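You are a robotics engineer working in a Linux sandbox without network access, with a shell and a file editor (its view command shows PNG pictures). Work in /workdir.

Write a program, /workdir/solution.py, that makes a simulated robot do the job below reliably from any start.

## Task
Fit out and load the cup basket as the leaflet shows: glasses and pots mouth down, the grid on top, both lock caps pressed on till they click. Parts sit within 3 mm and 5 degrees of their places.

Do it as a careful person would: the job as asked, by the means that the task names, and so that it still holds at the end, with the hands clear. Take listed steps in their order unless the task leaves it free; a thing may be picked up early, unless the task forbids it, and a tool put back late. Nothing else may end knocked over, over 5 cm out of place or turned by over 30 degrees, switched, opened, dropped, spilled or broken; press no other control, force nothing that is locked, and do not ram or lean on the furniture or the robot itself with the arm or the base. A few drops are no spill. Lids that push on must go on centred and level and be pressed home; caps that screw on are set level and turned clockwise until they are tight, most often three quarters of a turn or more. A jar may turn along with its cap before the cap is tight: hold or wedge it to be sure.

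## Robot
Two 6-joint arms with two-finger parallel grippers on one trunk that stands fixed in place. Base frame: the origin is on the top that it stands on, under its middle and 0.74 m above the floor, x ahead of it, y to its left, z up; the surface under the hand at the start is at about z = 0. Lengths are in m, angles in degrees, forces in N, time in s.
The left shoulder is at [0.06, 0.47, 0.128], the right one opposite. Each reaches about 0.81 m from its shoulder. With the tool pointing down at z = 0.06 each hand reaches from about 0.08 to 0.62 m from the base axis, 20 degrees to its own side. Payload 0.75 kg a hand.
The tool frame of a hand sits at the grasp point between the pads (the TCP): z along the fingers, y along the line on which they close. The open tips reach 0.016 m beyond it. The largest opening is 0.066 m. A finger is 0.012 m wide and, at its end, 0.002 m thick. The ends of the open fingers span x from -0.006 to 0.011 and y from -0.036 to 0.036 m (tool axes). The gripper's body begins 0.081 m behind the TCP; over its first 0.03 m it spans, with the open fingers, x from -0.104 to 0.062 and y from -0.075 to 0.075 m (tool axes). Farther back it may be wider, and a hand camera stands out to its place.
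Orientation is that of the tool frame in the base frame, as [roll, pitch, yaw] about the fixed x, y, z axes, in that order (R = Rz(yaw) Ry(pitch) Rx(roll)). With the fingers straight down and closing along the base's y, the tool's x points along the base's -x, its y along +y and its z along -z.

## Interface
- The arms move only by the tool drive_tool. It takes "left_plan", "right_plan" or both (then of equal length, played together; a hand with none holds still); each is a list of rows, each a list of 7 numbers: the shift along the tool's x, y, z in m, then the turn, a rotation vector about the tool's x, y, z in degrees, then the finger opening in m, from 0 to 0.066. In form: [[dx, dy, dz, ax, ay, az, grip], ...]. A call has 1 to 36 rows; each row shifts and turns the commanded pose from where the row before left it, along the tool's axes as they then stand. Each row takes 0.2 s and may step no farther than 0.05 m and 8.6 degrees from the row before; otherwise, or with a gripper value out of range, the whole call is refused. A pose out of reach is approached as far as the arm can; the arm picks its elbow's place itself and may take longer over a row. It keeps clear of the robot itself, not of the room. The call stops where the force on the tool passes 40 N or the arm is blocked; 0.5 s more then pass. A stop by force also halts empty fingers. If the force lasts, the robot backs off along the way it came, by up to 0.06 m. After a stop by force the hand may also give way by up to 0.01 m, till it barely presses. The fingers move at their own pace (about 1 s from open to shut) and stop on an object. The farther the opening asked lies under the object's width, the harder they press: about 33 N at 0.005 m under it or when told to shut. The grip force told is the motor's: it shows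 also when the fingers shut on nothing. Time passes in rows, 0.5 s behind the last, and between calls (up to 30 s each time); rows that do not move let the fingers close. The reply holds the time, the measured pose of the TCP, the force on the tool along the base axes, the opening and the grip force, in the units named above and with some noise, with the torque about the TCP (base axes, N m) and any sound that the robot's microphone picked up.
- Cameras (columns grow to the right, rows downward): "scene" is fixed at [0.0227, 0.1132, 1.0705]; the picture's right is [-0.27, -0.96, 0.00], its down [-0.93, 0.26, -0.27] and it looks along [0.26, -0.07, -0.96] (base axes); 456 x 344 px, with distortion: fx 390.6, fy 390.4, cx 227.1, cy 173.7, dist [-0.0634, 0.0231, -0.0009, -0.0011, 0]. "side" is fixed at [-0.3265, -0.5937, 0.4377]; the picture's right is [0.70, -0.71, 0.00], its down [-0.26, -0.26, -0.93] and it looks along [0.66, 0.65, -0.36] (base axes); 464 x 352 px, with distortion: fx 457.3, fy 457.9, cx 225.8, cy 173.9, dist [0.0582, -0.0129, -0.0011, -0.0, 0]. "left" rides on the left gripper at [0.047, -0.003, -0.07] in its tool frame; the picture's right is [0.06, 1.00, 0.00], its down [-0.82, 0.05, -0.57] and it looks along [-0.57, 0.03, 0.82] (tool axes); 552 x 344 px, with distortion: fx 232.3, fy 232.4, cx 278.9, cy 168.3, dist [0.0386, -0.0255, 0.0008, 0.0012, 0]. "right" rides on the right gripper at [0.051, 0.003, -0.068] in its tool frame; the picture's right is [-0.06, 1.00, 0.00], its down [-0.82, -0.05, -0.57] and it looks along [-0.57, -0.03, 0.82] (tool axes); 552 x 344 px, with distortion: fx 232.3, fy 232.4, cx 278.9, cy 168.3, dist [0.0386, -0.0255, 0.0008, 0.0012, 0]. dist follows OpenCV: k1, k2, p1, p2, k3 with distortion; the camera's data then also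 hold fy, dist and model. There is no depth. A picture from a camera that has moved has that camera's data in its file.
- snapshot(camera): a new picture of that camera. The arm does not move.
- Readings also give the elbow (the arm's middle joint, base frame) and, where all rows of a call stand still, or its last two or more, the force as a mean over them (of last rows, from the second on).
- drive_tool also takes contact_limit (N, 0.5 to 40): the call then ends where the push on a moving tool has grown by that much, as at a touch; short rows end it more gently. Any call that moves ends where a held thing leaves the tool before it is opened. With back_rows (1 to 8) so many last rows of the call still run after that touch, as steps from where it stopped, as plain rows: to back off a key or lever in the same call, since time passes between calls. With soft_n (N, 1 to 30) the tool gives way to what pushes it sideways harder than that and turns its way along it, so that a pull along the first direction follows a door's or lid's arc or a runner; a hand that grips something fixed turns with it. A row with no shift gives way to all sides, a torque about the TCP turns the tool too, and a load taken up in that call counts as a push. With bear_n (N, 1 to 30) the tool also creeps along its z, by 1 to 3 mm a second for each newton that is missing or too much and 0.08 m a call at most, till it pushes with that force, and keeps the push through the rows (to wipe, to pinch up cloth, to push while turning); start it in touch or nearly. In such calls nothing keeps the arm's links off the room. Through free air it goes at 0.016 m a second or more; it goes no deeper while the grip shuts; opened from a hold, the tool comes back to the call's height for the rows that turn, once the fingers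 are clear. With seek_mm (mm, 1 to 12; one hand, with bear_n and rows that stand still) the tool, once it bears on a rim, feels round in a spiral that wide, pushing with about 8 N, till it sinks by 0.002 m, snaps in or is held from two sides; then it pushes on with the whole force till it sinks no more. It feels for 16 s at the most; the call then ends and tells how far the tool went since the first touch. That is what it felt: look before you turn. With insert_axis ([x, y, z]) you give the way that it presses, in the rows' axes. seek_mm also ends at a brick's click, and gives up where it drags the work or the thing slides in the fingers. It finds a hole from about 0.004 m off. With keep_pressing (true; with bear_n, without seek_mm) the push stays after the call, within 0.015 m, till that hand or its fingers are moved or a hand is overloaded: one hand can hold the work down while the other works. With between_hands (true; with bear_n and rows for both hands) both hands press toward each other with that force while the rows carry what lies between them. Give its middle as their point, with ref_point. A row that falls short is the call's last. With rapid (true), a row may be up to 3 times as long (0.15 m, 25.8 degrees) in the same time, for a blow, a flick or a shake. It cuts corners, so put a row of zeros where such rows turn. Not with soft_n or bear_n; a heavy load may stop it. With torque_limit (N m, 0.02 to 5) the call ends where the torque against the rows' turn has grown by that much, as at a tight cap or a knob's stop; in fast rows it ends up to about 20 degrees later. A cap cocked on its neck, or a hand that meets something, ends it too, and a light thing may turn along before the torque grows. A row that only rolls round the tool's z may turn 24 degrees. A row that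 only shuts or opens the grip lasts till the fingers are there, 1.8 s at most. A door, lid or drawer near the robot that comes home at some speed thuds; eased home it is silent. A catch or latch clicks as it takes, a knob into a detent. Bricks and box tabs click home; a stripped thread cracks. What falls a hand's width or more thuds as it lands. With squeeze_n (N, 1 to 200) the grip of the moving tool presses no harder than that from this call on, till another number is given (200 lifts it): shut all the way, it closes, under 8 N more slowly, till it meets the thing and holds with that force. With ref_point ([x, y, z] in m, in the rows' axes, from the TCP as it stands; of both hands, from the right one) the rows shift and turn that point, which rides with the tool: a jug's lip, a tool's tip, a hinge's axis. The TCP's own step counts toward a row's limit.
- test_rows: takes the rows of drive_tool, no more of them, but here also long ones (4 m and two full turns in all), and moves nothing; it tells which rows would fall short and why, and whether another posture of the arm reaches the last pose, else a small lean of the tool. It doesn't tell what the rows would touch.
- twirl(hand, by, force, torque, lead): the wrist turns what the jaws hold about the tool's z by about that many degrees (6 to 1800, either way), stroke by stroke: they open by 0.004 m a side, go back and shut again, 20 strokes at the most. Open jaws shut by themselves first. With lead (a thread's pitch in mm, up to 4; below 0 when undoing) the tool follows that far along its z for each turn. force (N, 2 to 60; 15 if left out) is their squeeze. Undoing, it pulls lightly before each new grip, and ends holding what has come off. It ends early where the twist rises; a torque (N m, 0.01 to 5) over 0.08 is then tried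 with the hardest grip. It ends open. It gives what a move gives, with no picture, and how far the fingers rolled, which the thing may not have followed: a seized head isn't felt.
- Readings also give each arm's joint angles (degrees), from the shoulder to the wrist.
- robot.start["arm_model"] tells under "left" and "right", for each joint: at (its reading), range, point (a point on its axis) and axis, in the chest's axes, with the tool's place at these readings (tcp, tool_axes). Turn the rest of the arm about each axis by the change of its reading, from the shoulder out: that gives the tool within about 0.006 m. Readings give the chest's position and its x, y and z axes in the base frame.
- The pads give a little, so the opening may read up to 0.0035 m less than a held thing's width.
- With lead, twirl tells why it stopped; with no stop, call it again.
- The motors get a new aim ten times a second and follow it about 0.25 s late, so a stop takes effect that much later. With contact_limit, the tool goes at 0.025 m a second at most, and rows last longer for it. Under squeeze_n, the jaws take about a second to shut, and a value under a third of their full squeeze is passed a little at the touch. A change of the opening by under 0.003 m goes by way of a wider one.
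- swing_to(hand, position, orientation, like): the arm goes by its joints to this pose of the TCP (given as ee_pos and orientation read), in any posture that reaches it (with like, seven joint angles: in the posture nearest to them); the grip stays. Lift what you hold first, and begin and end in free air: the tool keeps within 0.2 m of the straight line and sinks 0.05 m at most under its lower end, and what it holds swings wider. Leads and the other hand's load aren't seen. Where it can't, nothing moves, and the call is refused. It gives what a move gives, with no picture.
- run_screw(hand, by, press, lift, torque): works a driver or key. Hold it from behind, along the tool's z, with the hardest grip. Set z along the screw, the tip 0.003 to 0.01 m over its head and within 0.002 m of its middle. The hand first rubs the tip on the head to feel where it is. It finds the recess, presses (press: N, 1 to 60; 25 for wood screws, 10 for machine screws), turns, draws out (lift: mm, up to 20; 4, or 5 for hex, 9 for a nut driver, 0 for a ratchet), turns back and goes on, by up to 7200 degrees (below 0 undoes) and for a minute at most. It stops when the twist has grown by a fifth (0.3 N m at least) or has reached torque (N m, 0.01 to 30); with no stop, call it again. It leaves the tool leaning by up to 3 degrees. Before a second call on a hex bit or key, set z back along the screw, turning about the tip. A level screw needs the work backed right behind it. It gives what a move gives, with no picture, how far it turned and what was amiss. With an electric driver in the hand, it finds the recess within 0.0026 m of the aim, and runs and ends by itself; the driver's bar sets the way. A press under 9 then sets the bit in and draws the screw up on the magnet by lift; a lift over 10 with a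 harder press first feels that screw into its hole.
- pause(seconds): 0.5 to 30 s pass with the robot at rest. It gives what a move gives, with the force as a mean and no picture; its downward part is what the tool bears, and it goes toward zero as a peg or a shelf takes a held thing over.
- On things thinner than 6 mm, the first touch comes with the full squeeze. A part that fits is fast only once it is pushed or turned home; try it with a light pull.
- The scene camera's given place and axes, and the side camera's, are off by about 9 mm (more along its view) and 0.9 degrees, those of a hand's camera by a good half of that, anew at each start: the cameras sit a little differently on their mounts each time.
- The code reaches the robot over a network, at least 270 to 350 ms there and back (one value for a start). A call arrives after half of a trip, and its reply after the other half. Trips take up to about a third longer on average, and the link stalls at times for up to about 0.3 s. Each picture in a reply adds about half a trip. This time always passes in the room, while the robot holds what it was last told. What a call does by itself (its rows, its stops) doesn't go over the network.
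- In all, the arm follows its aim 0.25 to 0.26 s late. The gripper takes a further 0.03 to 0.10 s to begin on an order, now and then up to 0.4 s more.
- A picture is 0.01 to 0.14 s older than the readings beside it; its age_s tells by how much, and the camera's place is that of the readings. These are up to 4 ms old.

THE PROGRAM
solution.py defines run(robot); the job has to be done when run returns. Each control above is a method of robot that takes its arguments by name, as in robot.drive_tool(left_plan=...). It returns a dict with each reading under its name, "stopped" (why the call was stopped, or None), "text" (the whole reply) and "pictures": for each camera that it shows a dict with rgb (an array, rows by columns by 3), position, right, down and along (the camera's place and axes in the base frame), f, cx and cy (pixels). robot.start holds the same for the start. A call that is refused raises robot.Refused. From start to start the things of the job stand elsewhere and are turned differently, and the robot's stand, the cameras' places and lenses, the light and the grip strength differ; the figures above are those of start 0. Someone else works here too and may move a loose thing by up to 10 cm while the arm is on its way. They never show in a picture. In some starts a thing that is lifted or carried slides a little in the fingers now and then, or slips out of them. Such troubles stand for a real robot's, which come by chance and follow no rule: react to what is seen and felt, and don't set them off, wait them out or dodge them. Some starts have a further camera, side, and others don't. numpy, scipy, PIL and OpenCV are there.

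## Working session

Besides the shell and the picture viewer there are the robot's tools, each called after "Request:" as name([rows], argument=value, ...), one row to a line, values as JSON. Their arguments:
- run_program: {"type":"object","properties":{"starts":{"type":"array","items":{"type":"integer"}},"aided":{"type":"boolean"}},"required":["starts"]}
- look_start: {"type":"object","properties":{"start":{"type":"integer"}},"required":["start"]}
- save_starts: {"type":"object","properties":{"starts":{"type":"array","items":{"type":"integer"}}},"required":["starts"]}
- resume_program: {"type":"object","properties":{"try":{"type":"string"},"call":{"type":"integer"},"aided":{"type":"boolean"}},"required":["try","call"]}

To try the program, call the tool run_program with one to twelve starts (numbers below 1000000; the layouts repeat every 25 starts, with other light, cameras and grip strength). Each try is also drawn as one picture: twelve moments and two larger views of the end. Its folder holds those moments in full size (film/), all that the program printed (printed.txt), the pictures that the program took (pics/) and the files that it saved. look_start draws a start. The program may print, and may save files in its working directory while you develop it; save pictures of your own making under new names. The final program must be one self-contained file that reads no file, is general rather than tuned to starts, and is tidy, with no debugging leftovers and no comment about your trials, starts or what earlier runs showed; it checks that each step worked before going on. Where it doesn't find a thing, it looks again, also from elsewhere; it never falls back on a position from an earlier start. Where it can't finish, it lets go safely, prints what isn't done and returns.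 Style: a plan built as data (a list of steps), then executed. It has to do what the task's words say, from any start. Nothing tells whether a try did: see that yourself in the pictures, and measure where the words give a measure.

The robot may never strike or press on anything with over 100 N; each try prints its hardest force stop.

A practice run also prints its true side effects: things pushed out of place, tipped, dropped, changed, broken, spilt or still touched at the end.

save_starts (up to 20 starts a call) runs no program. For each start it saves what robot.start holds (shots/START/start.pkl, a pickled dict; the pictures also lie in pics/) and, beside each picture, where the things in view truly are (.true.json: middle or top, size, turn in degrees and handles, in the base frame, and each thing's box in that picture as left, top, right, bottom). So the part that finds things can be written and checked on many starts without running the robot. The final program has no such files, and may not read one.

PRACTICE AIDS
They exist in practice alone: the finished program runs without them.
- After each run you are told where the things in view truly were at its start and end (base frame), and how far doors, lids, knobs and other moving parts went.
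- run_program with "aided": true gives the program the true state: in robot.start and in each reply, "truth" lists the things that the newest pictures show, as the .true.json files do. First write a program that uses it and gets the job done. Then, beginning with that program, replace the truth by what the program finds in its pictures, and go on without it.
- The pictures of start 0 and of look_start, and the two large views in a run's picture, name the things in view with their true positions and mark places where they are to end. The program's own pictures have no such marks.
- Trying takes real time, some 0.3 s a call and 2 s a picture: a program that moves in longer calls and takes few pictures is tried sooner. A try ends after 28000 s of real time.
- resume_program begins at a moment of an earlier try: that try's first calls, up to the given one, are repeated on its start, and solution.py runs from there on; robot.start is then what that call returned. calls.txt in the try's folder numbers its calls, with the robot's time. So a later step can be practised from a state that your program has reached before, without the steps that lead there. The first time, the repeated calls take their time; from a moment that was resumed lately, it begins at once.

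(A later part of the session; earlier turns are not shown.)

```bash
cd /workdir && cat src/a_geometry.py src/b_shapes.py
```

```text
"""Fit out and load the cup basket as its leaflet shows.

Every part has an edge model that is fitted to the pictures. The arms first calibrate
themselves on the basket. Each step of PLAN then finds a part, picks it up, measures how it
sits in the fingers, sets it in its place and checks it there.

Lengths are in mm. A pose is a 4 x 4 matrix; a twist is a shift (mm) and a turn (mrad).
"""
import contextlib
import copy
import functools
import itertools
from collections import namedtuple

import cv2
import numpy as np
from scipy.optimize import least_squares
from scipy.spatial.transform import Rotation

cv2.setNumThreads(1)


class Trouble(Exception):
    """Something did not go as planned; the step has to be looked at anew."""


# ---------------------------------------------------------------- poses

norm = np.linalg.norm
inv = np.linalg.inv
X, Y, Z = np.eye(3)


def pose(rotation, position=(0, 0, 0)):
    result = np.eye(4)
    result[:3, :3] = rotation
    result[:3, 3] = position
    return result


def shift(x=0.0, y=0.0, z=0.0):
    return pose(np.eye(3), (x, y, z))


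def spin(vector):
    """The rotation matrix of a rotation vector in radians."""
    return cv2.Rodrigues(np.asarray(vector, float))[0]


def turn(axis, degrees):
    return pose(spin(axis * np.radians(degrees)))


def from_twist(twist):
    return pose(spin(twist[3:] / 1000), twist[:3])


def to_twist(frame):
    return np.r_[frame[:3, 3], 1000 * Rotation.from_matrix(frame[:3, :3]).as_rotvec()]


def carry(frame, points):
    return np.asarray(points) @ frame[:3, :3].T + frame[:3, 3]


def bearing(vector):
    return np.degrees(np.arctan2(vector[1], vector[0]))


def wrapped(degrees, period=360):
    return (degrees + period / 2) % period - period / 2


def tilt(frame):
    return np.degrees(np.arccos(np.clip(frame[2, 2], -1, 1)))


def upright(frame):
    return tilt(frame) < 30


def apart(first, second):
    """How far two poses lie apart, seen from above."""
    return norm(first[:2, 3] - second[:2, 3])


def levelled(frame, z):
    return shift(frame[0, 3], frame[1, 3], z) @ turn(Z, bearing(frame[:, 0]))


def swivelled(frame, degrees):
    """The pose turned about the vertical through its own origin."""
    return pose(spin(Z * np.radians(degrees)) @ frame[:3, :3], frame[:3, 3])


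def lattice(*axes):
    return np.array(list(itertools.product(*axes)), float)


# ---------------------------------------------------------------- shapes
# An edge table has a row per point: place, tangent, and the way out of the body.

TABLE, RACK_TOP = 2.0, 7.0
FLOOR, RIM, POST_TOP, PIN_TOP, PIN_X, GRID_PLATE = 5.0, 41.6, 73.5, 92.0, 113.0, 6.0


def line(start, end, outward, spacing):
    start, end = np.array(start, float), np.array(end, float)
    length = norm(end - start)
    count = max(1, round(length / spacing))
    points = start + (np.arange(count)[:, None] + 0.5) / count * (end - start)
    return np.c_[points, np.tile(np.r_[(end - start) / length, outward], (count, 1))]


def border(corners, z, spacing, hole=False):
    """The edges of a level face whose corners run anticlockwise."""
    corners = [np.array([x, y, z]) for x, y in corners]
    return np.vstack([line(a, b, np.cross(b - a, -Z if hole else Z) / norm(b - a), spacing)
                      for a, b in zip(corners, corners[1:] + corners[:1])])


def oblong(half_x, half_y, x=0.0, y=0.0):
    return [(x + i * half_x, y + j * half_y) for i, j in ((1, 1), (-1, 1), (-1, -1), (1, -1))]


def ring(radius, z, count, x=0.0, hole=False):
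    angles = np.arange(count) * 2 * np.pi / count
    radial = np.c_[np.cos(angles), np.sin(angles), np.zeros(count)]
    return np.c_[radius * radial + (x, 0, z), np.cross(Z, radial), -radial if hole else radial]


def mesh(columns, rows, length, width, half_x, half_y, z):
    centres = lattice(((np.arange(columns) + 0.5) / columns - 0.5) * length,
                      ((np.arange(rows) + 0.5) / rows - 0.5) * width)
    return np.vstack([border(oblong(half_x, half_y, x, y), z, 20, hole=True) for x, y in centres])


def mirrored(boxes, axis):
    """The boxes (low corner, high corner) together with their mirror images."""
    boxes = np.array(boxes, float)
    return np.sort(np.concatenate([boxes, boxes * (1 - 2 * axis)]), axis=1)


# How a part is handled: the places for the pads, its width there, the opening to come with, how
# high over its place it may first touch, and how far off (x, y) it may be at that height.
Grip = namedtuple('Grip', 'points width opening entry play')


class Shape:
    """A kind of thing, with its origin under its middle.

    `outline` is its edge table as seen from above, `boxes` are the room it takes up, `turns` are
    the turns about its axis that leave it the same, `fallen` are the poses in which it may rest
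    after a fall, and `rim` is the shape without its holes.
    """
    turns = (0, 180)
    fallen = []

    def __init__(self, name, boxes, colour=None, outline=None, grip=None):
        self.name, self.colour, self.outline, self.grip = name, colour, outline, grip
        self.boxes = np.array(boxes, float)
        self.height = self.boxes[:, 1, 2].max()
        spacing = 12 if self.height < 100 else 25
        self.cloud = np.vstack([
            lattice(*[np.linspace(a, b, 1 + int(np.ceil((b - a - 4) / spacing))) for a, b in zip(*box)])
            for box in self.boxes])
        self.corners = np.vstack([lattice(*box.T) for box in self.boxes])
        self.radius = norm(self.cloud[:, :2], axis=1).max()
        self.rim = self

    def edges(self, eye):
        """The edges that show from a point given in the shape's frame."""
        return self.outline

    def width_at(self, point):
        return self.grip.width


class Divider(Shape):
    """An upright plate with a grip tab and two half slots, open upward or downward."""

    def __init__(self, name, colour, half, slot, slots_up):
        def notch(z, way):
            return [(slot + way * x, z + way * depth)
                    for x, depth in ((-4.6, 0), (-2.6, 3), (-2.6, 16), (2.6, 16), (2.6, 3), (4.6, 0))]

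        corners = [(half, 0), (half, 32)]
        corners = (corners + notch(32, -1) if slots_up else notch(0, 1) + corners) + [(18, 32), (14, 46)]
        corners += [(-x, z) for x, z in reversed(corners)]
        self.profile = border(corners, 0, 3.5)[:, [0, 2, 1, 3, 5, 4, 6, 8, 7]]
        top = np.vstack([border(oblong((half - 18) / 2, 2, side * (half + 18) / 2), 32, 4) for side in (1, -1)])
        super().__init__(name, [((-half, -2, 0), (half, 2, 32)), ((-16, -2, 32), (16, 2, 46))],
                         colour, top, grip=Grip([(0, 0, 34)], 4, 20, 37, (0.6, 1.5)))

    def edges(self, eye):
        """A face seen at a grazing angle shows no colour, so it counts as turned away."""
        found = []
        for face in (Y, -Y):
            rows = self.profile + np.r_[2 * face, 0, 0, 0, face]
            sight = eye - rows[:, :3]
            facing = sight @ face > 0.2 * norm(sight, axis=1)
            found.append(rows[facing != ((sight * self.profile[:, 6:]).sum(1) > 0)])
        return np.vstack(found)


class Perforated(Shape):
    """A thing with a mesh of holes that lie `pitch` apart."""

    def __init__(self, name, boxes, colour, outline, holes, pitch, thickness, grip):
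        super().__init__(name, boxes, colour, outline, grip)
        self.pitch, self.thickness, self.holes = pitch, thickness, []
        self.rim = copy.copy(self)
        self.holes = holes

    def edges(self, eye):
        """Where a side faces the eye, its lower edge bounds the colour."""
        rows = np.vstack([self.outline, *self.holes])
        rows[((eye - rows[:, :3]) * rows[:, 6:]).sum(1) > 0, 2] -= self.thickness
        return rows


class Round(Shape):
    """A body with a profile of (radius, height) pairs.

    The outer `fade` mm of its sides show no colour. At the ring `crease`, its top stands out from its side.
    A `bore` of that radius shows dark in its underside.
    """
    turns = tuple(range(0, 360, 15))

    def __init__(self, name, colour, profile, fade, grip, crease=None, bore=None):
        self.profile, self.fade, self.crease, self.bore = profile, fade, crease, bore
        foot, head, height = profile[0][0], profile[1][0], profile[-1][1]
        half = (foot + head) / 2
        super().__init__(name, [((-half, -half, 0), (half, half, height))], colour, ring(*profile[-2], 48), grip)
        self.cloud = np.vstack([ring(r, z, 16)[:, :3] for r, z in np.linspace((foot, 0), (head, height), 4)])
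        self.radius = foot
        taper = np.arctan2(foot - head, profile[1][1])
        lying = shift(-height / 2, 0, foot * np.cos(taper)) @ turn(Y, 90 + np.degrees(taper))
        self.fallen = [turn(Z, degrees) @ lying for degrees in self.turns]
        if height < 2 * foot:
            self.fallen.append(shift(z=height) @ turn(Y, 180))

    def width_at(self, point):
        radii, heights = zip(*self.profile)
        return 2 * np.interp(point[2], heights, radii) + 0.5

    def edges(self, eye):
        found, facing_below = [], eye[2] < 0
        for (foot, low), (head, high) in zip(self.profile, self.profile[1:]):
            slope = (foot - head) / (high - low)
            rows = ring(foot, low, 48)
            facing = ((eye - rows[:, :3]) * (rows[:, 6:] + slope * Z)).sum(1) > 0
            rows[:, 8] = slope if low else -1
            found.append(rows[facing != facing_below])
            facing_below = facing
            cosine = (foot - slope * (eye[2] - low)) / max(norm(eye[:2]), 1e-6)
            for side in (1, -1) if abs(cosine) < 0.7 and not low else ():
                radial = spin(Z * (np.arctan2(eye[1], eye[0]) + side * np.arccos(cosine)))[:, 0]
                found.append(line((foot - self.fade) * radial, (head - self.fade) * radial + high * Z, radial, foot / 6))
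        if self.crease:
            rows = ring(*self.crease, 48)
            found.append(rows[((eye - rows[:, :3]) * rows[:, 6:]).sum(1) > 0])
        if self.bore and eye[2] < -0.35 * norm(eye):
            found.append(ring(self.bore, 0, 32, hole=True))
        top = ring(*self.profile[-1], 48)
        top[:, 8] = 1
        return np.vstack(found + [top[facing_below != (eye[2] > self.height)]])


def finger_shape(opening):
    """The outlines of the fingers as the hand's camera sees them, in the tool frame."""
    strokes = (((-2.4, 0.25, 13), (-21.6, 5.62, -40), -Y), ((9.05, 3.03, 13), (18, 22.94, -32), X),
               ((6.1, -0.05, 15.65), (-0.9, -0.09, 15.56), -Y))
    one = np.vstack([line(a, b, outward, 2) for a, b, outward in strokes])
    one[:, 1] += opening / 2
    return Shape('fingers', [((0, 0, 900), (4, 4, 904))], 'dark', np.vstack([one, one * np.tile((1, -1, 1), 3)]))


@functools.lru_cache(maxsize=None)
def hand_shape(opening):
    """The room that a hand takes up, in the tool frame."""
    finger = np.array([((-4, 0, 8), (11, 5, 16)), ((-7, 0, 0), (12, 9, 8)), ((-12, 1, -15), (15, 15, 0)),
                       ((-27, 3, -81), (28, 26, -15))]) + Y * opening / 2
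    body = [((30, -18, -111), (62, 18, -64)), ((-45, -75, -150), (45, 75, -81)),
            ((-110, -32, -170), (0, 32, -81)), ((-40, -45, -240), (40, 45, -150))]
    return Shape('hand', np.concatenate([mirrored(finger, Y), body]))


def grid_shape(name, z, under=()):
    """The grid with its underside at that height, on top of some boxes."""
    top = z + GRID_PLATE
    boxes = [((-x, -y, z), (x, y, top)) for x, y in ((102, 88), (113, 58), (124, 28))]
    corners = [(124, -25), (124, 25), (102, 88), (-102, 88), (-124, 25), (-124, -25), (-102, -88), (102, -88)]
    holes = [mesh(14, 12, 188, 160, 4.47, 4.47, top)] + [ring(4.6, top, 16, x, True) for x in (PIN_X, -PIN_X)]
    return Perforated(name, [*boxes, ((-30, -7, z), (30, 7, z + 33)), *under], 'blue', border(corners, top, 4),
                      holes, (188 / 14, 160 / 12), GRID_PLATE, Grip([(0, 0, z + 17)], 14, 36, 19, (1, 1)))


BASKET = Perforated(
    'basket',
    np.concatenate([mirrored([((-104, 94, 0), (104, 98, RIM))], Y),
                    mirrored([((100, -98, 0), (104, 98, RIM)), ((103, -22, 0), (122, 22, POST_TOP)),
                              ((PIN_X - 4, -4, POST_TOP), (PIN_X + 4, 4, PIN_TOP))], X)]),
    'pale',
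    np.vstack([border(oblong(104, 98), RIM, 5), border(oblong(100, 94), RIM, 5, hole=True)]
              + [border(oblong(9.5, 22, x), POST_TOP, 4) for x in (112.5, -112.5)]),
    [mesh(18, 16, 200, 188, 3.3, 3.6, FLOOR)], (200 / 18, 188 / 16), 0,
    Grip([(PIN_X, 0, 58)], 44, 62, 10, (2, 2)))
GRID = grid_shape('grid', 0)
COVERED_BASKET = grid_shape('covered basket', POST_TOP, BASKET.boxes)
LONG_DIVIDER = Divider('long divider', 'blue', 99, 34, slots_up=True)
CROSS_DIVIDER = Divider('cross divider', 'yellow', 93, 32, slots_up=False)
CREAM_POT = Round('cream pot', 'grey', ((24, 0), (18.9, 54.5), (17.8, 57), (15.3, 58.1)), 0.1,
                  Grip([(0, 0, 43), (0, 0, 47)], 40.5, 58, 46, (1, 1)), crease=(18.65, 56.4), bore=22)
SAUCE_POT = Round('sauce pot', 'grey', ((24, 0), (19, 53.2), (18.2, 55.2), (16.2, 56)), 0.35,
                  Grip([(0, 0, 43), (0, 0, 47)], 40.5, 58, 46, (1, 1)), crease=(18.9, 54.3), bore=22)
GLASS = Round('shot glass', 'green', ((24.1, 0), (17.15, 60.1), (16.75, 61.1), (15.75, 61.5)), 0.35,
              Grip([(0, 0, 46), (0, 0, 52)], 38.5, 58, 46, (1, 1)), crease=(17.25, 59.8))
CAP = Round('lock cap', 'red', ((10.9, 0), (10.9, 11.7), (9.1, 17.9)), 0.0,
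            Grip([(0, 0, 11)], 21.5, 40, 13, (0.7, 0.7)), bore=3.7)
LEAFLET = Shape('leaflet', [((-10, -218, 0), (-6, 218, 330))], 'paper',
                np.vstack([line((0, -210, 0), (0, 210, 0), -Z, 5)]
                          + [line(210 * side, 210 * side + 200 * Z, side, 5) for side in (Y, -Y)]))
LEAFLET_LEAN = 30
RACK = Shape('rack', [((-68, -22, -5), (68, 22, 14))])
MAST = Shape('mast', [((-50, -50, 0), (50, 50, 50)), ((-50, -30, 50), (30, 30, 400))])
ARM_BASE = Shape('arm base', [((-100, -95, 0), (95, 95, 20)), ((-60, -60, 20), (60, 60, 170))])
POTS = (CREAM_POT, SAUCE_POT)
CUPS = (*POTS, GLASS)
DIVIDERS = (LONG_DIVIDER, CROSS_DIVIDER)
STOCK = {GRID: 1, LONG_DIVIDER: 2, CROSS_DIVIDER: 2, GLASS: 3, CREAM_POT: 3, SAUCE_POT: 3, CAP: 2}


class Thing:
    """A shape at a pose. Pictures bore out `support` of its edge points, which is the share `quality`."""

    def __init__(self, shape, frame, quality=1.0, support=0):
        self.shape, self.frame, self.quality, self.support = shape, frame, quality, support

    @property
    def middle(self):
        return carry(self.frame, self.shape.height / 2 * Z)
```

```bash
cd /workdir && cat src/c_vision.py
```

```text
# ---------------------------------------------------------------- vision

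# A shape is brighter than its surroundings in its channel; in 'grey' it may be darker too.
CHANNELS = {
    'grey': lambda r, g, b: (r + g + b) / 3,
    'dark': lambda r, g, b: -(r + g + b) / 3,
    'pale': lambda r, g, b: np.minimum(r + g, g + b) / 2 - abs(r - b) / 4,
    'paper': lambda r, g, b: 2 * r + 2 * g - 3.5 * b,
    'blue': lambda r, g, b: np.maximum(b - r, 0),
    'yellow': lambda r, g, b: np.maximum(np.minimum(r, g) - b, 0),
    'green': lambda r, g, b: np.maximum(2 * g - r - b - abs(r - b) / 2, -10),
    'red': lambda r, g, b: np.maximum(np.minimum(r - g, r - 2 * g + b), 0),
}
FINGER_HULLS = ([(8.7, 0, 15.8), (-1.6, 0, 15.8), (8.7, 2.2, 15.8), (18.6, 24.5, -35), (-28, 7.5, -58), (18, 6, -58)],
                [(18, 5, -35), (18.6, 25, -35), (27, 23, -47), (29, 22, -53), (26, 22, -60), (19, 22, -62),
                 (27, 6, -47), (-28, 7.5, -60)])


def sample(image, pixels):
    flat = pixels.reshape(len(pixels), -1, 2).astype(np.float32)
    values = cv2.remap(image, flat, None, cv2.INTER_LINEAR, borderMode=cv2.BORDER_REPLICATE)
    return values.reshape(pixels.shape[:-1] + image.shape[2:])


def hidden(eye, points, things):
    """Which points lie behind one of the things, seen from the eye."""
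    result = np.zeros(len(points), bool)
    for thing in things:
        local = inv(thing.frame)
        starts = carry(local, points).T
        rays = carry(local, eye)[:, None] - starts + 1e-9
        skin = 1 / norm(rays, axis=0)
        for low, high in thing.shape.boxes:
            a, b = (low[:, None] - starts) / rays, (high[:, None] - starts) / rays
            result |= np.minimum(np.maximum(a, b).min(0), 1) > np.maximum(np.minimum(a, b).max(0), skin)
    return result


class Shot:
    """A picture with the pose of its camera."""

    def __init__(self, picture, frame=None):
        self.picture = picture
        self.frame = self.told_frame(picture) if frame is None else frame
        rgb = picture['rgb'].astype(np.float32)
        few = rgb[::4, ::4].reshape(-1, 3) + 1
        brightness = few.mean(1)
        plain = (brightness > np.percentile(brightness, 30)) & (few.max(1) < 250) & (np.ptp(few, axis=1) < 0.3 * brightness)
        cast = np.median(few[plain] / brightness[plain, None], axis=0) if plain.any() else np.ones(3, np.float32)
        self.rgb = rgb / cast
        self.blocked = np.ones(rgb.shape[:2], np.uint8)
        self.blocked[4:-4, 4:-4] = 0
        self.covers = []
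        self.channels, self.fields = {}, {}

    @staticmethod
    def told_frame(picture):
        axes = np.array([picture['right'], picture['down'], picture['along']], float).T
        return pose(Rotation.from_matrix(axes).as_matrix(), 1000 * np.array(picture['position']))

    @property
    def eye(self):
        return self.frame[:3, 3]

    def block_fingers(self, tool, opening):
        mask = np.zeros_like(self.blocked)
        for hull, side in itertools.product(FINGER_HULLS, (1, -1)):
            corners = (np.array(hull) + Y * opening / 2) * (1, side, 1)
            points = np.vstack([corners + share * (corner - corners) for corner in corners for share in (0, 0.25, 0.5)])
            pixels = np.clip(self.project(carry(tool, points)), -2000, 2000).astype(np.int32)
            cv2.fillConvexPoly(mask, cv2.convexHull(pixels), 1)
        self.blocked |= cv2.dilate(mask, np.ones((7, 7), np.uint8))

    def project(self, points):
        local = (points - self.eye) @ self.frame[:3, :3]
        depth = np.maximum(local[..., 2], 1)
        x, y = local[..., 0] / depth, local[..., 1] / depth
        lens = self.picture
        k1, k2, p1, p2 = lens.get('dist', (0, 0, 0, 0))[:4]
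        r2 = np.minimum(x * x + y * y, 2.6)
        gain = 1 + k1 * r2 + k2 * r2 * r2 + 2 * p1 * np.clip(y, -2, 2) + 2 * p2 * np.clip(x, -2, 2)
        return np.stack([lens['f'] * (x * gain + p2 * r2) + lens['cx'],
                         lens.get('fy', lens['f']) * (y * gain + p1 * r2) + lens['cy']], -1)

    def shows(self, pixels):
        height, width = self.blocked.shape
        rows = np.clip(pixels[..., 1], 0, height - 1).astype(int)
        return self.blocked[rows, np.clip(pixels[..., 0], 0, width - 1).astype(int)] == 0

    def channel(self, colour):
        if colour not in self.channels:
            self.channels[colour] = cv2.GaussianBlur(CHANNELS[colour](*cv2.split(self.rgb)), (0, 0), 0.6)
        return self.channels[colour]

    def field(self, colour, blur):
        if (colour, blur) not in self.fields:
            self.fields[colour, blur] = edge_field(self.channel(colour), colour, blur, self.blocked == 0)
        return self.fields[colour, blur]

    def edges(self, shape, frame):
        return shape.edges(carry(inv(frame), self.eye))

    def visible_edges(self, shape, frame, covers=()):
        rows = self.edges(shape, frame)
        rows = rows[self.shows(self.project(carry(frame, rows[:, :3])))]
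        covers = [*covers, *self.covers] + ([Thing(shape, frame)] if isinstance(shape, Perforated) else [])
        return rows[~hidden(self.eye, carry(frame, rows[:, :3]), covers)]

    def trace(self, rows, frame):
        """The pixels and outward normals of an edge table at a pose."""
        pixels, ahead, outside = (self.project(carry(frame, rows[:, :3] + 0.1 * step))
                                  for step in (0, rows[:, 3:6], rows[:, 6:]))
        return pixels, outward_normals(ahead - pixels, outside - pixels)

    def agreement(self, colour, rows, frames, blur):
        """How well an edge table agrees with the picture at poses near the first one, summed over its rows."""
        if not len(rows):
            return np.zeros(len(frames))
        ways = unsigned(self.trace(rows, frames[0])[1] @ (1, 1j), colour)
        pixels = self.project(rows[:, :3] @ frames[:, :3, :3].transpose(0, 2, 1) + frames[:, None, :3, 3])
        values = sample(self.field(colour, blur), pixels)
        return values[..., 0] @ ways.real + values[..., 1] @ ways.imag

    def edge_offsets(self, colour, pixels, normals, span):
        """How far along each normal the likeliest edge lies (pixels); nan where there is none."""
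        steps = np.arange(-span - 1, span + 1.01, 0.5)
        probes = pixels[:, None] + steps[:, None] * normals[:, None]
        sideways = (normals[:, ::-1] * (1, -1))[:, None]
        profile = sum(sample(self.channel(colour), probes + k * sideways) for k in (-1, 0, 1)) / 3
        fall = profile[:, :-2] - profile[:, 2:]
        if colour == 'grey':
            fall = abs(fall)
        before, here, after, steps = fall[:, :-2], fall[:, 1:-1], fall[:, 2:], steps[2:-2]
        merit = np.where((here >= before) & (here > after) & (here > 2.5), here, 0) ** 0.5
        best = (np.arange(len(pixels)), (merit * np.exp(-0.5 * (steps / span) ** 2)).argmax(1))
        bend = np.minimum(before[best] - 2 * here[best] + after[best], -1e-6)
        return np.where(merit[best] > 0, steps[best[1]] + 0.25 * (before[best] - after[best]) / bend, np.nan)


def outward_normals(tangents, outward):
    normals = tangents[:, 1::-1] * (1, -1)
    normals /= norm(normals, axis=1)[:, None] + 1e-12
    return normals * np.sign((normals * outward[:, :2]).sum(1))[:, None]


def edge_field(image, colour, blur, mask):
    """Per pixel, the way out of the bright side as a vector whose length saturates with contrast."""
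    smooth = cv2.GaussianBlur(image, (0, 0), blur)
    slope = -(cv2.Sobel(smooth, -1, 1, 0) + 1j * cv2.Sobel(smooth, -1, 0, 1)) / 8
    ways = unsigned(slope / (abs(slope) + 2.5 / blur), colour) * mask
    return np.dstack([ways.real, ways.imag]).astype(np.float32)


def unsigned(ways, colour):
    """Directions with their angle doubled where either side of an edge may be the bright one."""
    return ways * ways / (abs(ways) + 1e-9) if colour == 'grey' else ways


def sweep(shot, shape, guess, span, swivels=(0,), count=1, grain=1.0):
    """Slide and swivel the outline about the guess; the best (score, pose) pairs, best first."""
    rows = shape.outline
    level = np.median(carry(guess, rows[:, :3])[:, 2])
    centre = np.r_[guess[:2, 3], level]
    cell = grain * max(norm(shot.eye - centre) / shot.picture['f'], shape.radius / 100)

    def flattened(points):
        return (shot.eye + (points - shot.eye) * ((level - shot.eye[2]) / (points[:, 2:] - shot.eye[2])))[:, :2]

    stencils = []
    for degrees in swivels:
        points, ahead, outside = (flattened(carry(swivelled(guess, degrees), rows[:, :3] + 0.1 * step))
                                  for step in (0, rows[:, 3:6], rows[:, 6:]))
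        ways = unsigned(outward_normals(ahead - points, outside - points) @ (1, 1j), shape.colour)
        stencils.append((np.round((points - centre[:2]) / cell).astype(int), ways))
    margin, slide = max(abs(cells).max() for cells, _ in stencils), int(span / cell) + 1
    ticks = np.arange(-margin - slide, margin + slide + 1) * cell
    pixels = shot.project(np.stack(np.broadcast_arrays(ticks, ticks[:, None], 0), -1) + centre)
    field = edge_field(sample(shot.channel(shape.colour), pixels), shape.colour, 1.0, shot.shows(pixels))
    scores = np.full((2 * slide + 1,) * 2, -1, np.float32)
    angles = np.zeros_like(scores)
    for degrees, (cells, ways) in zip(swivels, stencils):
        stencil = np.zeros((2 * margin + 1, 2 * margin + 1, 2), np.float32)
        np.add.at(stencil, (cells[:, 1] + margin, cells[:, 0] + margin), np.c_[ways.real, ways.imag] / len(ways))
        score = cv2.matchTemplate(field, stencil, cv2.TM_CCORR)
        angles[score > scores] = degrees
        scores = np.maximum(score, scores)
    peaks = []
    for _ in range(count):
        row, column = np.unravel_index(scores.argmax(), scores.shape)
        frame = shift((column - slide) * cell, (row - slide) * cell) @ swivelled(guess, angles[row, column])
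        peaks.append((float(scores[row, column]), frame))
        covered = (carry(frame, shape.cloud)[:, :2] - centre[:2]) / cell + slide
        hull = cv2.convexHull(np.vstack([covered, (column, row)]).astype(np.int32))
        cv2.fillConvexPoly(scores, hull, -1)
        cv2.polylines(scores, [hull], True, -1, int(16 / cell) + 1)
    return peaks


def agreement(shots, shape, frames, covers, blur):
    """How well the edge points of poses near the first one agree with the pictures, summed up, and how many show."""
    frames = np.array(frames)
    tables = [shot.visible_edges(shape, frames[0], covers) for shot in shots]
    tables = [rows[::1 + len(rows) // 300 * 2] for rows in tables]
    return sum(shot.agreement(shape.colour, rows, frames, blur) for shot, rows in zip(shots, tables)), sum(map(len, tables))


def best_of(shots, shape, frames, covers=(), lead=0.0):
    """Of poses near the first one, the one that agrees best with the pictures; the first has a lead."""
    scores, _ = agreement(shots, shape, frames, covers, 1.5)
    scores[0] += lead
    return frames[scores.argmax()]


def presence(shots, thing, covers=()):
    """How clearly the pictures show the thing, up to 1."""
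    scores, count = agreement(shots, thing.shape, [thing.frame], covers, 1.0)
    return scores[0] / max(count, 20)


def adjust(sightings, slack, spans):
    """Find the values with which shapes lie best on the edges in pictures.

    A sighting is a shot, a shape, its pose as a function of the values, and what may cover it.
    `slack` is how far each value may be from zero. Returns the values and, for each sighting,
    how many of its edge points were found and how many should show.
    """
    def misses(values):
        return [((shot.project(carry(pose_at(values), points)) - targets) * normals).sum(1)
                for (shot, _, pose_at, _), (points, targets, normals) in zip(sightings, matches)]

    values, stiffness = np.zeros(len(slack)), np.diag(1 / np.square(slack))
    for span in spans:
        matches, visible = [], []
        for shot, shape, pose_at, covers in sightings:
            rows = shot.visible_edges(shape, pose_at(values), covers)
            pixels, normals = shot.trace(rows, pose_at(values))
            offsets = shot.edge_offsets(shape.colour, pixels, normals, span) if len(rows) else np.zeros(0)
            found = ~np.isnan(offsets)
            matches.append((rows[found, :3], (pixels + offsets[:, None] * normals)[found], normals[found]))
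            visible.append(len(rows))
        errors = np.concatenate(misses(values))
        slopes = np.stack([np.concatenate(misses(values + step)) - errors for step in 0.01 * np.eye(len(slack))], 1) / 0.01
        for _ in range(4):
            weighted = slopes.T / (1 + (3 * errors / span) ** 2) / 0.6 ** 2
            step = -np.linalg.solve(weighted @ slopes + stiffness, weighted @ errors + stiffness @ values)
            values, errors = values + step, errors + slopes @ step
    return values, np.array([(abs(errors) < 0.8).sum() for errors in misses(values)]), np.array(visible)


def twisted(frame, twist, pivot=(0, 0, 0)):
    """The pose moved by a twist about a pivot, both given in its own frame."""
    return frame @ shift(*pivot) @ from_twist(twist) @ shift(*np.negative(pivot))


def fit(shots, shape, guess, slack, covers=(), spans=(3, 2, 1.5), pivot=(0, 0, 0)):
    """Refine a pose that may be off by the twist `slack`."""
    twist, found, visible = adjust([(shot, shape, lambda twist: twisted(guess, twist, pivot), covers) for shot in shots],
                                   slack, spans)
    return Thing(shape, twisted(guess, twist, pivot), found.sum() / max(visible.sum(), 0.2 * len(shape.outline)), found.sum())


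def slid(frame, slides):
    """Copies of the pose, slid along its own axes."""
    frames = np.tile(frame, (len(slides), 1, 1))
    frames[:, :3, 3] = carry(frame, slides)
    return frames


def around_zero(low, high, step):
    return np.r_[0:high + step / 2:step, -step:low - step / 2:-step]


def nudged(frame, along, across, step):
    """The pose, followed by copies that are slid on the level, along its y and square to it."""
    base = shift(*frame[:3, 3]) @ turn(Z, bearing(frame[:, 1]) - 90)
    slides = lattice(around_zero(-along, along, step), around_zero(-across, across, step), (0,))
    return slid(base, slides) @ inv(base) @ frame


def scan(shots, shape, stances, spot, span, strictness=1.0):
    """The poses on the table around a spot at which the pictures hint at a round shape, best first."""
    step = 1.7 * norm(shots[0].eye - (*spot, 0)) / shots[0].picture['f']
    slides, ticks = nudged(shift(z=TABLE), 9 * step, 9 * step, step), around_zero(-span, span, 19 * step)
    peaks = []
    for tile, stance in itertools.product(lattice(ticks, ticks) + spot, stances):
        frames = shift(*tile) @ slides @ stance
        tables = [shot.edges(shape, frames[0])[::2] for shot in shots]
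        scores = sum(shot.agreement(shape.colour, rows, frames, 1.5) / len(rows) for shot, rows in zip(shots, tables))
        if scores.max() > 0.3 * strictness * len(shots):
            peaks.append((scores.max(), frames[scores.argmax()]))
    hints = []
    for _, frame in sorted(peaks, key=lambda peak: -peak[0]):
        if all(apart(frame, hint) > 8 or frame[:, 2] @ hint[:, 2] < 0.9 for hint in hints):
            hints.append(frame)
            yield frame


def sight_lines(shot, things):
    """The lines from the camera to the edge points of the things, and how clearly each point shows."""
    lines, clarity = [np.zeros((0, 3))], [np.zeros(0)]
    for thing in things:
        colour = thing.shape.colour
        rows = shot.visible_edges(thing.shape, thing.frame, [other for other in things if other is not thing])
        if len(rows):
            pixels, normals = shot.trace(rows, thing.frame)
            lines.append(carry(thing.frame, rows[:, :3]) - shot.eye)
            clarity.append((sample(shot.field(colour, 1.0), pixels) @ (1, -1j) * unsigned(normals @ (1, 1j), colour)).real)
    return np.vstack(lines), np.concatenate(clarity)


def tumbled_fits(shots, shape, things):
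    """Fits of a round shape that rests any way up in the first of the things, from pictures of several sides."""
    def possible(places):
        """The places that are not taken, and through which the known edges do not show."""
        for other in things:
            if isinstance(other.shape, Round):
                places = places[norm(places - other.middle, axis=1) > 38]
        sums, counts = np.zeros((2, len(places)))
        for eye, lines, clarity in sights:
            along = (places - eye) @ lines.T / norm(lines, axis=1)
            behind = (along < norm(lines, axis=1) + 10) & (along ** 2 > norm(places - eye, axis=1)[:, None] ** 2 - 16 ** 2)
            sums, counts = sums + behind @ clarity, counts + behind.sum(1)
        return places[sums < 0.25 * counts + 2]

    def refined(frame):
        for _ in range(3):
            thing = fit(shots, shape, frame, (3, 3, 3, 150, 150, 0.01), things, (4, 3, 2, 1.5), middle)
            frame = thing.frame
        thing.quality *= presence(shots, thing, things) * min(thing.support / 25 / len(shots), 1)
        return thing

    sights = [(shot.eye, *sight_lines(shot, things)) for shot in shots]
    middle, block, options = shape.height / 2 * Z, lattice(*[around_zero(-17.5, 17.5, 3.5)] * 3), []
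    attitudes = [turn(Z, heading) @ turn(Y, lean) @ shift(*-middle) for lean in range(0, 181, 18)
                 for heading in np.arange(0, 360, 20 / max(np.sin(np.radians(lean)), 0.05))]
    for centre in lattice(around_zero(-77, 77, 38.5), around_zero(-77, 77, 38.5), (42, 80)):
        places = possible(carry(things[0].frame, centre + block))
        for attitude in attitudes if len(places) else ():
            frames = slid(shift(), places) @ attitude
            scores, count = agreement(shots, shape, frames, (), 1.5)
            options.append((scores.max() / max(count, 30 * len(shots)), frames[scores.argmax()]))
    fits = [refined(twisted(frame, np.r_[0, 0, 0, flip * Y], middle))
            for _, frame in sorted(options, key=lambda option: -option[0])[:16] for flip in (0, 1000 * np.pi)]
    return [thing for thing in fits if len(possible(thing.middle[None]))]


def track_mesh(shot, shape, guess, covers):
    """Fit a perforated thing close to the guess; its rim tells the true fit from one that is a mesh off."""
    frame = best_of([shot], shape, nudged(guess, 6, 6, 1), covers)
    frame = fit([shot], shape, frame, (2, 2, 3, 10, 10, 10), covers, spans=(4, 3, 2)).frame
    meshes = [frame @ shift(*slide) for slide in lattice((0, -1, 1), (0, -1, 1)) * shape.pitch]
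    frame = best_of([shot], shape.rim, meshes, covers, lead=4)
    return fit([shot], shape, frame, (1, 1, 1, 5, 5, 5), covers, spans=(2, 1.5))
```

```bash
cd /workdir && ./lg 036_start88 0 500 | cut -c1-220 | head -120; cat dev/build.py; cat lg
```

```text
   0    go left [280.  429.8 228. ] [-10. 104. 104.   0.  91. -10.]
   5    go right [ 280.  -430.2  228. ] [ 10. 104. 104.   0.  91.  10.]
   9     fit#0 fit_mount fingers[2] 106/114 fingers[3] 109/114 [-1.  -0.3  2.6  4.4  1.2 -1.8]
   9     fit#1 fit_mount fingers[5] 109/114 fingers[6] 113/114 [-0.9  0.3 -0.1 -1.1  8.8  0.4]
   9    go left [263.6 138.4 220.4] [-58.  85.  90.  -0.  66.   1.]
  15    go left [213.4  99.8 157.3] [-82.  80. 101.  37.  56. -79.]
  18    go left [298.4  88.3 181. ] [-60.  67.  74.   5.  74. -30.]
  20    go left [332.8  78.  168.3] [-55.  57.  60.  -0.  84.   1.]
  23    go left [336.9 117.6 198.7] [-49.  68.  71.  -6.  77.  31.]
  25    go left [322.6 198.5 169.6] [-33.  89. 108. -33.  50.  64.]
  28    go left [287.5 145.4 138.8] [-55.  88. 114.  -1.  29.   2.]
  30    go left [262.2 183.  217.3] [-54.  97. 104.  -1.  56.   2.]
  32    go right [290.  -55.5 227.4] [61. 69. 69.  0. 71. -1.]
  37    go right [218.6 -15.1 179.8] [ 79.  66.  75. -23.  65.  60.]
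  40    go right [276.2  -0.1 189.3] [67. 53. 51. -5. 83. 29.]
  42    go right [302.3  -6.1 171.6] [62. 53. 53.  0. 78. -1.]
  45    go right [323.7 -27.9 206.9] [ 57.  53.  48.   5.  86. -30.]
  48    go right [ 319.5 -111.9  173.7] [ 44.  78.  95.  31.  50. -59.]
  50    go right [252.6 -49.8 142.9] [ 70.  75.  99. -19.  35.  32.]
  53    go right [ 253.5 -102.   222.9] [62. 85. 91.  1. 57. -1.]
  56 CAL [array([-37.,  -5.,  -3.,  69., -29., -58.]), array([ -9.,  -3.,  -6.,  12.,  28., -10.])] [327.5  43.    1.4  13.6   0.1] leaflet [551.6  -5.1   0.    0.   30. ] [12
  56    go left [280.  429.4 228. ] [-10. 104. 104.   0.  91. -10.]
  64    go right [ 280.  -429.8  228. ] [ 10. 104. 104.   0.  91.  10.]
  67    go left [243.2 355.3 266.4] [-32. 102.  95.   0. 102.   1.]
  70    go left [500.6 333.8 266.4] [-17.  50.  30.   0. 115.   1.]
  76    go right [ 327.4 -349.2  276.7] [ 24.  87.  79.  -0. 103.  -1.]
  81    go right [ 290.9 -168.9  276.7] [ 53.  70.  59.  -0. 106.  -1.]
  84    go right [ 247.9 -356.4  276.7] [ 31. 101.  92.  -0. 104.  -1.]
  87    go left [133.5 396.4 266.4] [-45. 123. 107.   0. 111.   3.]
  92    go left [193.3 471.1 267.4] [  0. 113. 103.   0. 113.   2.]
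  96    go left [137.4 286.9 266.4] [-67. 105.  97.   0. 103.   2.]
 100    go left [220.1  32.7 266.4] [-70.  48.  27.   0. 116.   1.]
 104    go left [419.5  97.3 214.4] [-46.  45.  32.  -0. 100.   1.]
 107    go left [454.8 249.6 266.4] [-29.  53.  35.   0. 113.   1.]
 110    go left [425.4 246.  266.4] [-31.  60.  45.   0. 109.   1.]
 112    go left [426.8 508.1 266.4] [  6.  73.  64.   0. 104.   1.]
 116    go left [179.  226.4 266.4] [-64.  92.  86.   0. 101.   1.]
 121    go right [ 404.2 -354.7  276.7] [ 19.  74.  63.  -0. 105.  -1.]
 126    go right [ 406.9 -168.8  276.7] [ 41.  49.  26.   1. 118.  12.]
 129    go right [ 280.  -429.8  228. ] [ 10. 104. 104.   0.  91.  10.]
 133    go left [380.4  72.6 250.8] [-51.  54.  40.  -0.  93.   1.]
 136    go left [416.1 169.8 266.4] [-40.  48.  27.   0. 116.   1.]
 138    go left [409.8 353.4 266.4] [-18.  73.  64.   0. 104.   1.]
 141    go right [ 276.8 -358.6  276.7] [ 27.  97.  88.  -0. 103.  -1.]
 144    go right [ 286.7 -176.6  276.7] [ 52.  72.  61.  -0. 106.  -1.]
 147    go right [ 280.  -429.8  228. ] [ 10. 104. 104.   0.  91.  10.]
 150    go left [279.8  52.7 260.9] [-62.  56.  41.  -0. 102.   1.]
 154    go left [290.7 172.3 266.4] [-52.  71.  62.   0. 104.   1.]
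 156    go left [282.2 356.4 266.4] [-27.  96.  90.   0. 101.   1.]
 160    go right [ 155.2 -365.8  276.7] [ 48. 116. 102.  -0. 109.  -2.]
 163    go right [ 165.5 -179.4  276.7] [ 70.  84.  76.  -0. 103.  -1.]
 166    go right [ 280.  -429.8  228. ] [ 10. 104. 104.   0.  91.  10.]
 170    go left [170.5  24.2 266.4] [-76.  51.  31.   0. 115.   1.]
 174    go left [168.  174.1 266.4] [-70.  84.  77.   0. 101.   1.]
 176    go left [159.4 361.7 266.4] [-48. 115. 103.   0. 107.   2.]
 179    go right [ 500.1 -361.1  270.2] [ 14.  60.  45.   0. 102.  -1.]
 183    go right [ 481.9 -206.3  259.1] [32. 57. 43.  0. 93. -1.]
 186    go right [ 280.  -429.8  228. ] [ 10. 104. 104.   0.  91.  10.]
 190    go left [478.3  84.8 236.5] [-43.  46.  31.  -0.  86.   1.]
 194    go left [489.3 202.3 250.8] [-32.  55.  42.  -0.  92.   1.]
 196    go left [507.1 359.8 260.9] [-14.  59.  45.  -0. 101.   1.]
 199    go right [  65.3 -334.6  278.4] [ 88. 112. 100.  -0. 115.  -2.]
 204    go right [  65.3 -213.3  270.2] [ 89. 100.  92.   0.  95.  -1.]
 206    go right [ 280.  -429.8  228. ] [ 10. 104. 104.   0.  91.  10.]
 211    go left [ 84.5  86.8 353.9] [-86.  69.  42.  -1. 115.  16.]
 216    go left [ 66.  206.1 260.9] [-89.  99.  93.  -0.  93.   1.]
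 220    go left [ 66.  363.5 266.4] [-87. 123. 107.   0. 110.   3.]
 223 MAP long divider [465. 321.   9.  90.] 1.00; grid [260. 343.   3.  91.] 0.99; cross divider [495. 321.   8.  90.] 0.83; lock cap [ 209. -207.   -0.    0.] 0.83; lock cap 
 223 STEP sauce pot (-68, 0, 5.0, 0) cpu 31
 223    go left [240.8 192.5 215.2] [-56. 105. 114.  -1.  47.   2.]
 237   pick right sauce pot [ 543.9 -313.5    2.5   15.     3.4] lean 0 at [ 0.  0. 43.] cost 9.9
 237    go right [ 550.5 -289.6  175.6] [ 20.  39.  28.   1. 104.   5.]
 240     fit#253 grasp sauce pot[65] 54/93 [-1.7 -1.3 -0.2 -0.6 26.5  0.3]
 240     presence sauce pot 0.38
 243    settle right [-0.6  0.5 -3.5 -1.7 -4.   2.3] F [1.4 0.5 2.2]
 243     fit#254 grasp sauce pot[65] 56/93 sauce pot[66] 64/91 [ 0.1  0.2  0.4 -0.1 11.3 -0.2]
 243     fit#255 grasp sauce pot[66] 66/91 [-0.1  0.1 -0.   0.2 -0.  -0. ]
 243     presence sauce pot 0.49
 245    settle right [-0.1 -0.  -1.5  0.1 -8.3  2.2] F [-6.9 -2.3 -1.3]
 248    settle right [-0.4 -0.2 -0.4  0.3 -3.  -0.3] F [1.8 1.2 0.5]
 250    grip right 0 39.6 F [3.  1.3 2. ]
 253    go right [263.9  27.5 130.2] [68. 39. 37.  0. 92. 54.]
 258     fit#259 found_near basket[67] 536/593 sauce pot[67] 54/70 sauce pot[68] 32/42 [-0.4  0.4  0.8 -7.   1.5 -0.1  0.8 -0.1 -0.5 -0.2 12.8  0. ]
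 258     fit#260 found_near basket[67] 565/626 sauce pot[67] 54/70 sauce pot[68] 30/42 [-0.4  0.4  0.8 -7.   1.5 -0.1 -0.6 -0.1  2.4  0.6 13.1  0. ]
 262    settle right [-0.7 -0.2  0.9 -2.  -0.3  0.9] F [ 3.6 10.9  0.4]
 262     fit#264 found_near basket[69] 596/650 sauce pot[69] 48/67 sauce pot[70] 32/43 [-0.4  0.2  0.9 -6.4  1.3 -0.4 -0.2 -0.2  0.8  2.   1.9 -0. ]
 262     fit#265 found_near basket[69] 596/650 sauce pot[69] 47/67 sauce pot[70] 32/43 [-0.4  0.2  0.9 -6.4  1.3 -0.4 -0.2 -0.1  0.8  1.  21.2 -0. ]
 268    settle right [-0.2 -0.3  0.7 -1.4 -0.1  0.6] F [-3.  -7.7 -1.4]
 268     fit#269 found_near basket[71] 607/662 sauce pot[71] 54/70 sauce pot[72] 30/39 [-0.4  0.5  0.9 -5.9  0.8 -0.5  0.2  0.1 -0.8 -0.8 -0.1  0. ]
 268     fit#270 found_near basket[71] 608/663 sauce pot[71] 55/70 sauce pot[72] 31/39 [-0.4  0.5  0.9 -5.8  0.8 -0.6  0.2  0.1  0.7 -0.7 20.   0. ]
 268   miss [ 0.3 -0.7  3.4 -0.5  1.5 -0.4] F [-3.  -7.7 -1.4] pad [-1.3  0.1 43.7] w 39.6
 273    grip right 47.6 47.5 F [2.  4.4 1.2]
 277    grip right 66.0 66.0 F [ 1.2  2.  -1.6]
 277     fit#274 check basket[73] 1076/1132 sauce pot[73] 67/93 sauce pot[74] 70/83 [-0.3  0.3  0.9 -6.   1.1 -0.5  0.2  0.4  1.5 -1.6 18.7  0.3]
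 277     fit#275 check basket[73] 1076/1132 sauce pot[73] 67/93 sauce pot[74] 70/83 [-0.3  0.3  0.9 -6.   1.1 -0.5  0.2  0.4  1.5 -1.6 18.7  0.3]
 277     presence sauce pot 0.44
 277 TROUBLE a sauce pot is not made out in its place
 280    go right [ 280.  -429.8  228. ] [ 10. 104. 104.   0.  91.  10.]
 285    go left [285.1 120.3 263.1] [-57.  75.  68.  -0.  86.   1.]
 287    go left [288.6 116.  204.9] [-57.  79.  86.  -0.  64.   1.]
 289    go right [325.6 -70.9 197.6] [ 50.  70.  77.  18.  61. -42.]
 293     fit#282 check basket[76] 1046/1087 sauce pot[76] 72/96 sauce pot[77] 57/96 [-0.3 -0.6  0.1  4.7  0.9 -0.5  0.5 -0.4  1.4  7.4 14.5 -0.1]
 293     fit#283 check basket[76] 1046/1087 sauce pot[76] 72/96 sauce pot[77] 57/96 [-0.3 -0.6  0.1  4.7  0.9 -0.5  0.5 -0.4  1.4  7.4 14.5 -0.1]
 293     presence sauce pot 0.47
 293 TROUBLE a sauce pot is not made out in its place
 293    go left [280.  429.4 228. ] [-10. 104. 104.   0.  91. -10.]
 297    go right [ 280.  -429.8  228. ] [ 10. 104. 104.   0.  91.  10.]
 301    go left [133.5 396.4 266.4] [-45. 123. 107.   0. 111.   3.]
 305    go left [193.3 471.1 267.4] [  0. 113. 103.   0. 113.   2.]
 308    go left [141.3 286.9 266.4] [-66. 105.  97.   0. 103.   2.]
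 312    go left [419.5  97.3 214.4] [-46.  45.  32.  -0. 100.   1.]
 317    go left [454.8 249.6 266.4] [-29.  53.  35.   0. 113.   1.]
 320    go left [425.4 246.  266.4] [-31.  60.  45.   0. 109.   1.]
 322    go left [426.8 508.1 266.4] [  6.  73.  64.   0. 104.   1.]
 326    go left [179.  226.4 266.4] [-64.  92.  86.   0. 101.   1.]
 331    go left [266.8 254.  266.4] [-46.  87.  81.   0. 101.   1.]
 333    go right [ 404.2 -354.7  276.7] [ 19.  74.  63.  -0. 105.  -1.]
 336    go right [ 406.9 -168.8  276.7] [ 41.  49.  26.   1. 118.  12.]
 340    go right [ 280.  -429.8  228. ] [ 10. 104. 104.   0.  91.  10.]
 343    go left [380.4  72.6 250.8] [-51.  54.  40.  -0.  93.   1.]
import glob,sys
s=''.join(open(f).read() for f in sorted(glob.glob('/workdir/src/*.py'))).rstrip()+'\n'
open('/workdir/dev/lib.py','w').write(s)
for f in sys.argv[1:]: s+='\n\n'+open(f'/workdir/dev/{f}.py').read()
open('/workdir/solution.py','w').write(s)
#!/bin/bash
# lg run t0 t1 [width] : condensed log between two times
awk -v a=$2 -v b=$3 '$1+0>=a && $1+0<=b' /workdir/runs/$1/log.txt | grep -v "track_mesh\|sight_basket\|detect\|creep" | cut -c1-${4:-175}
```

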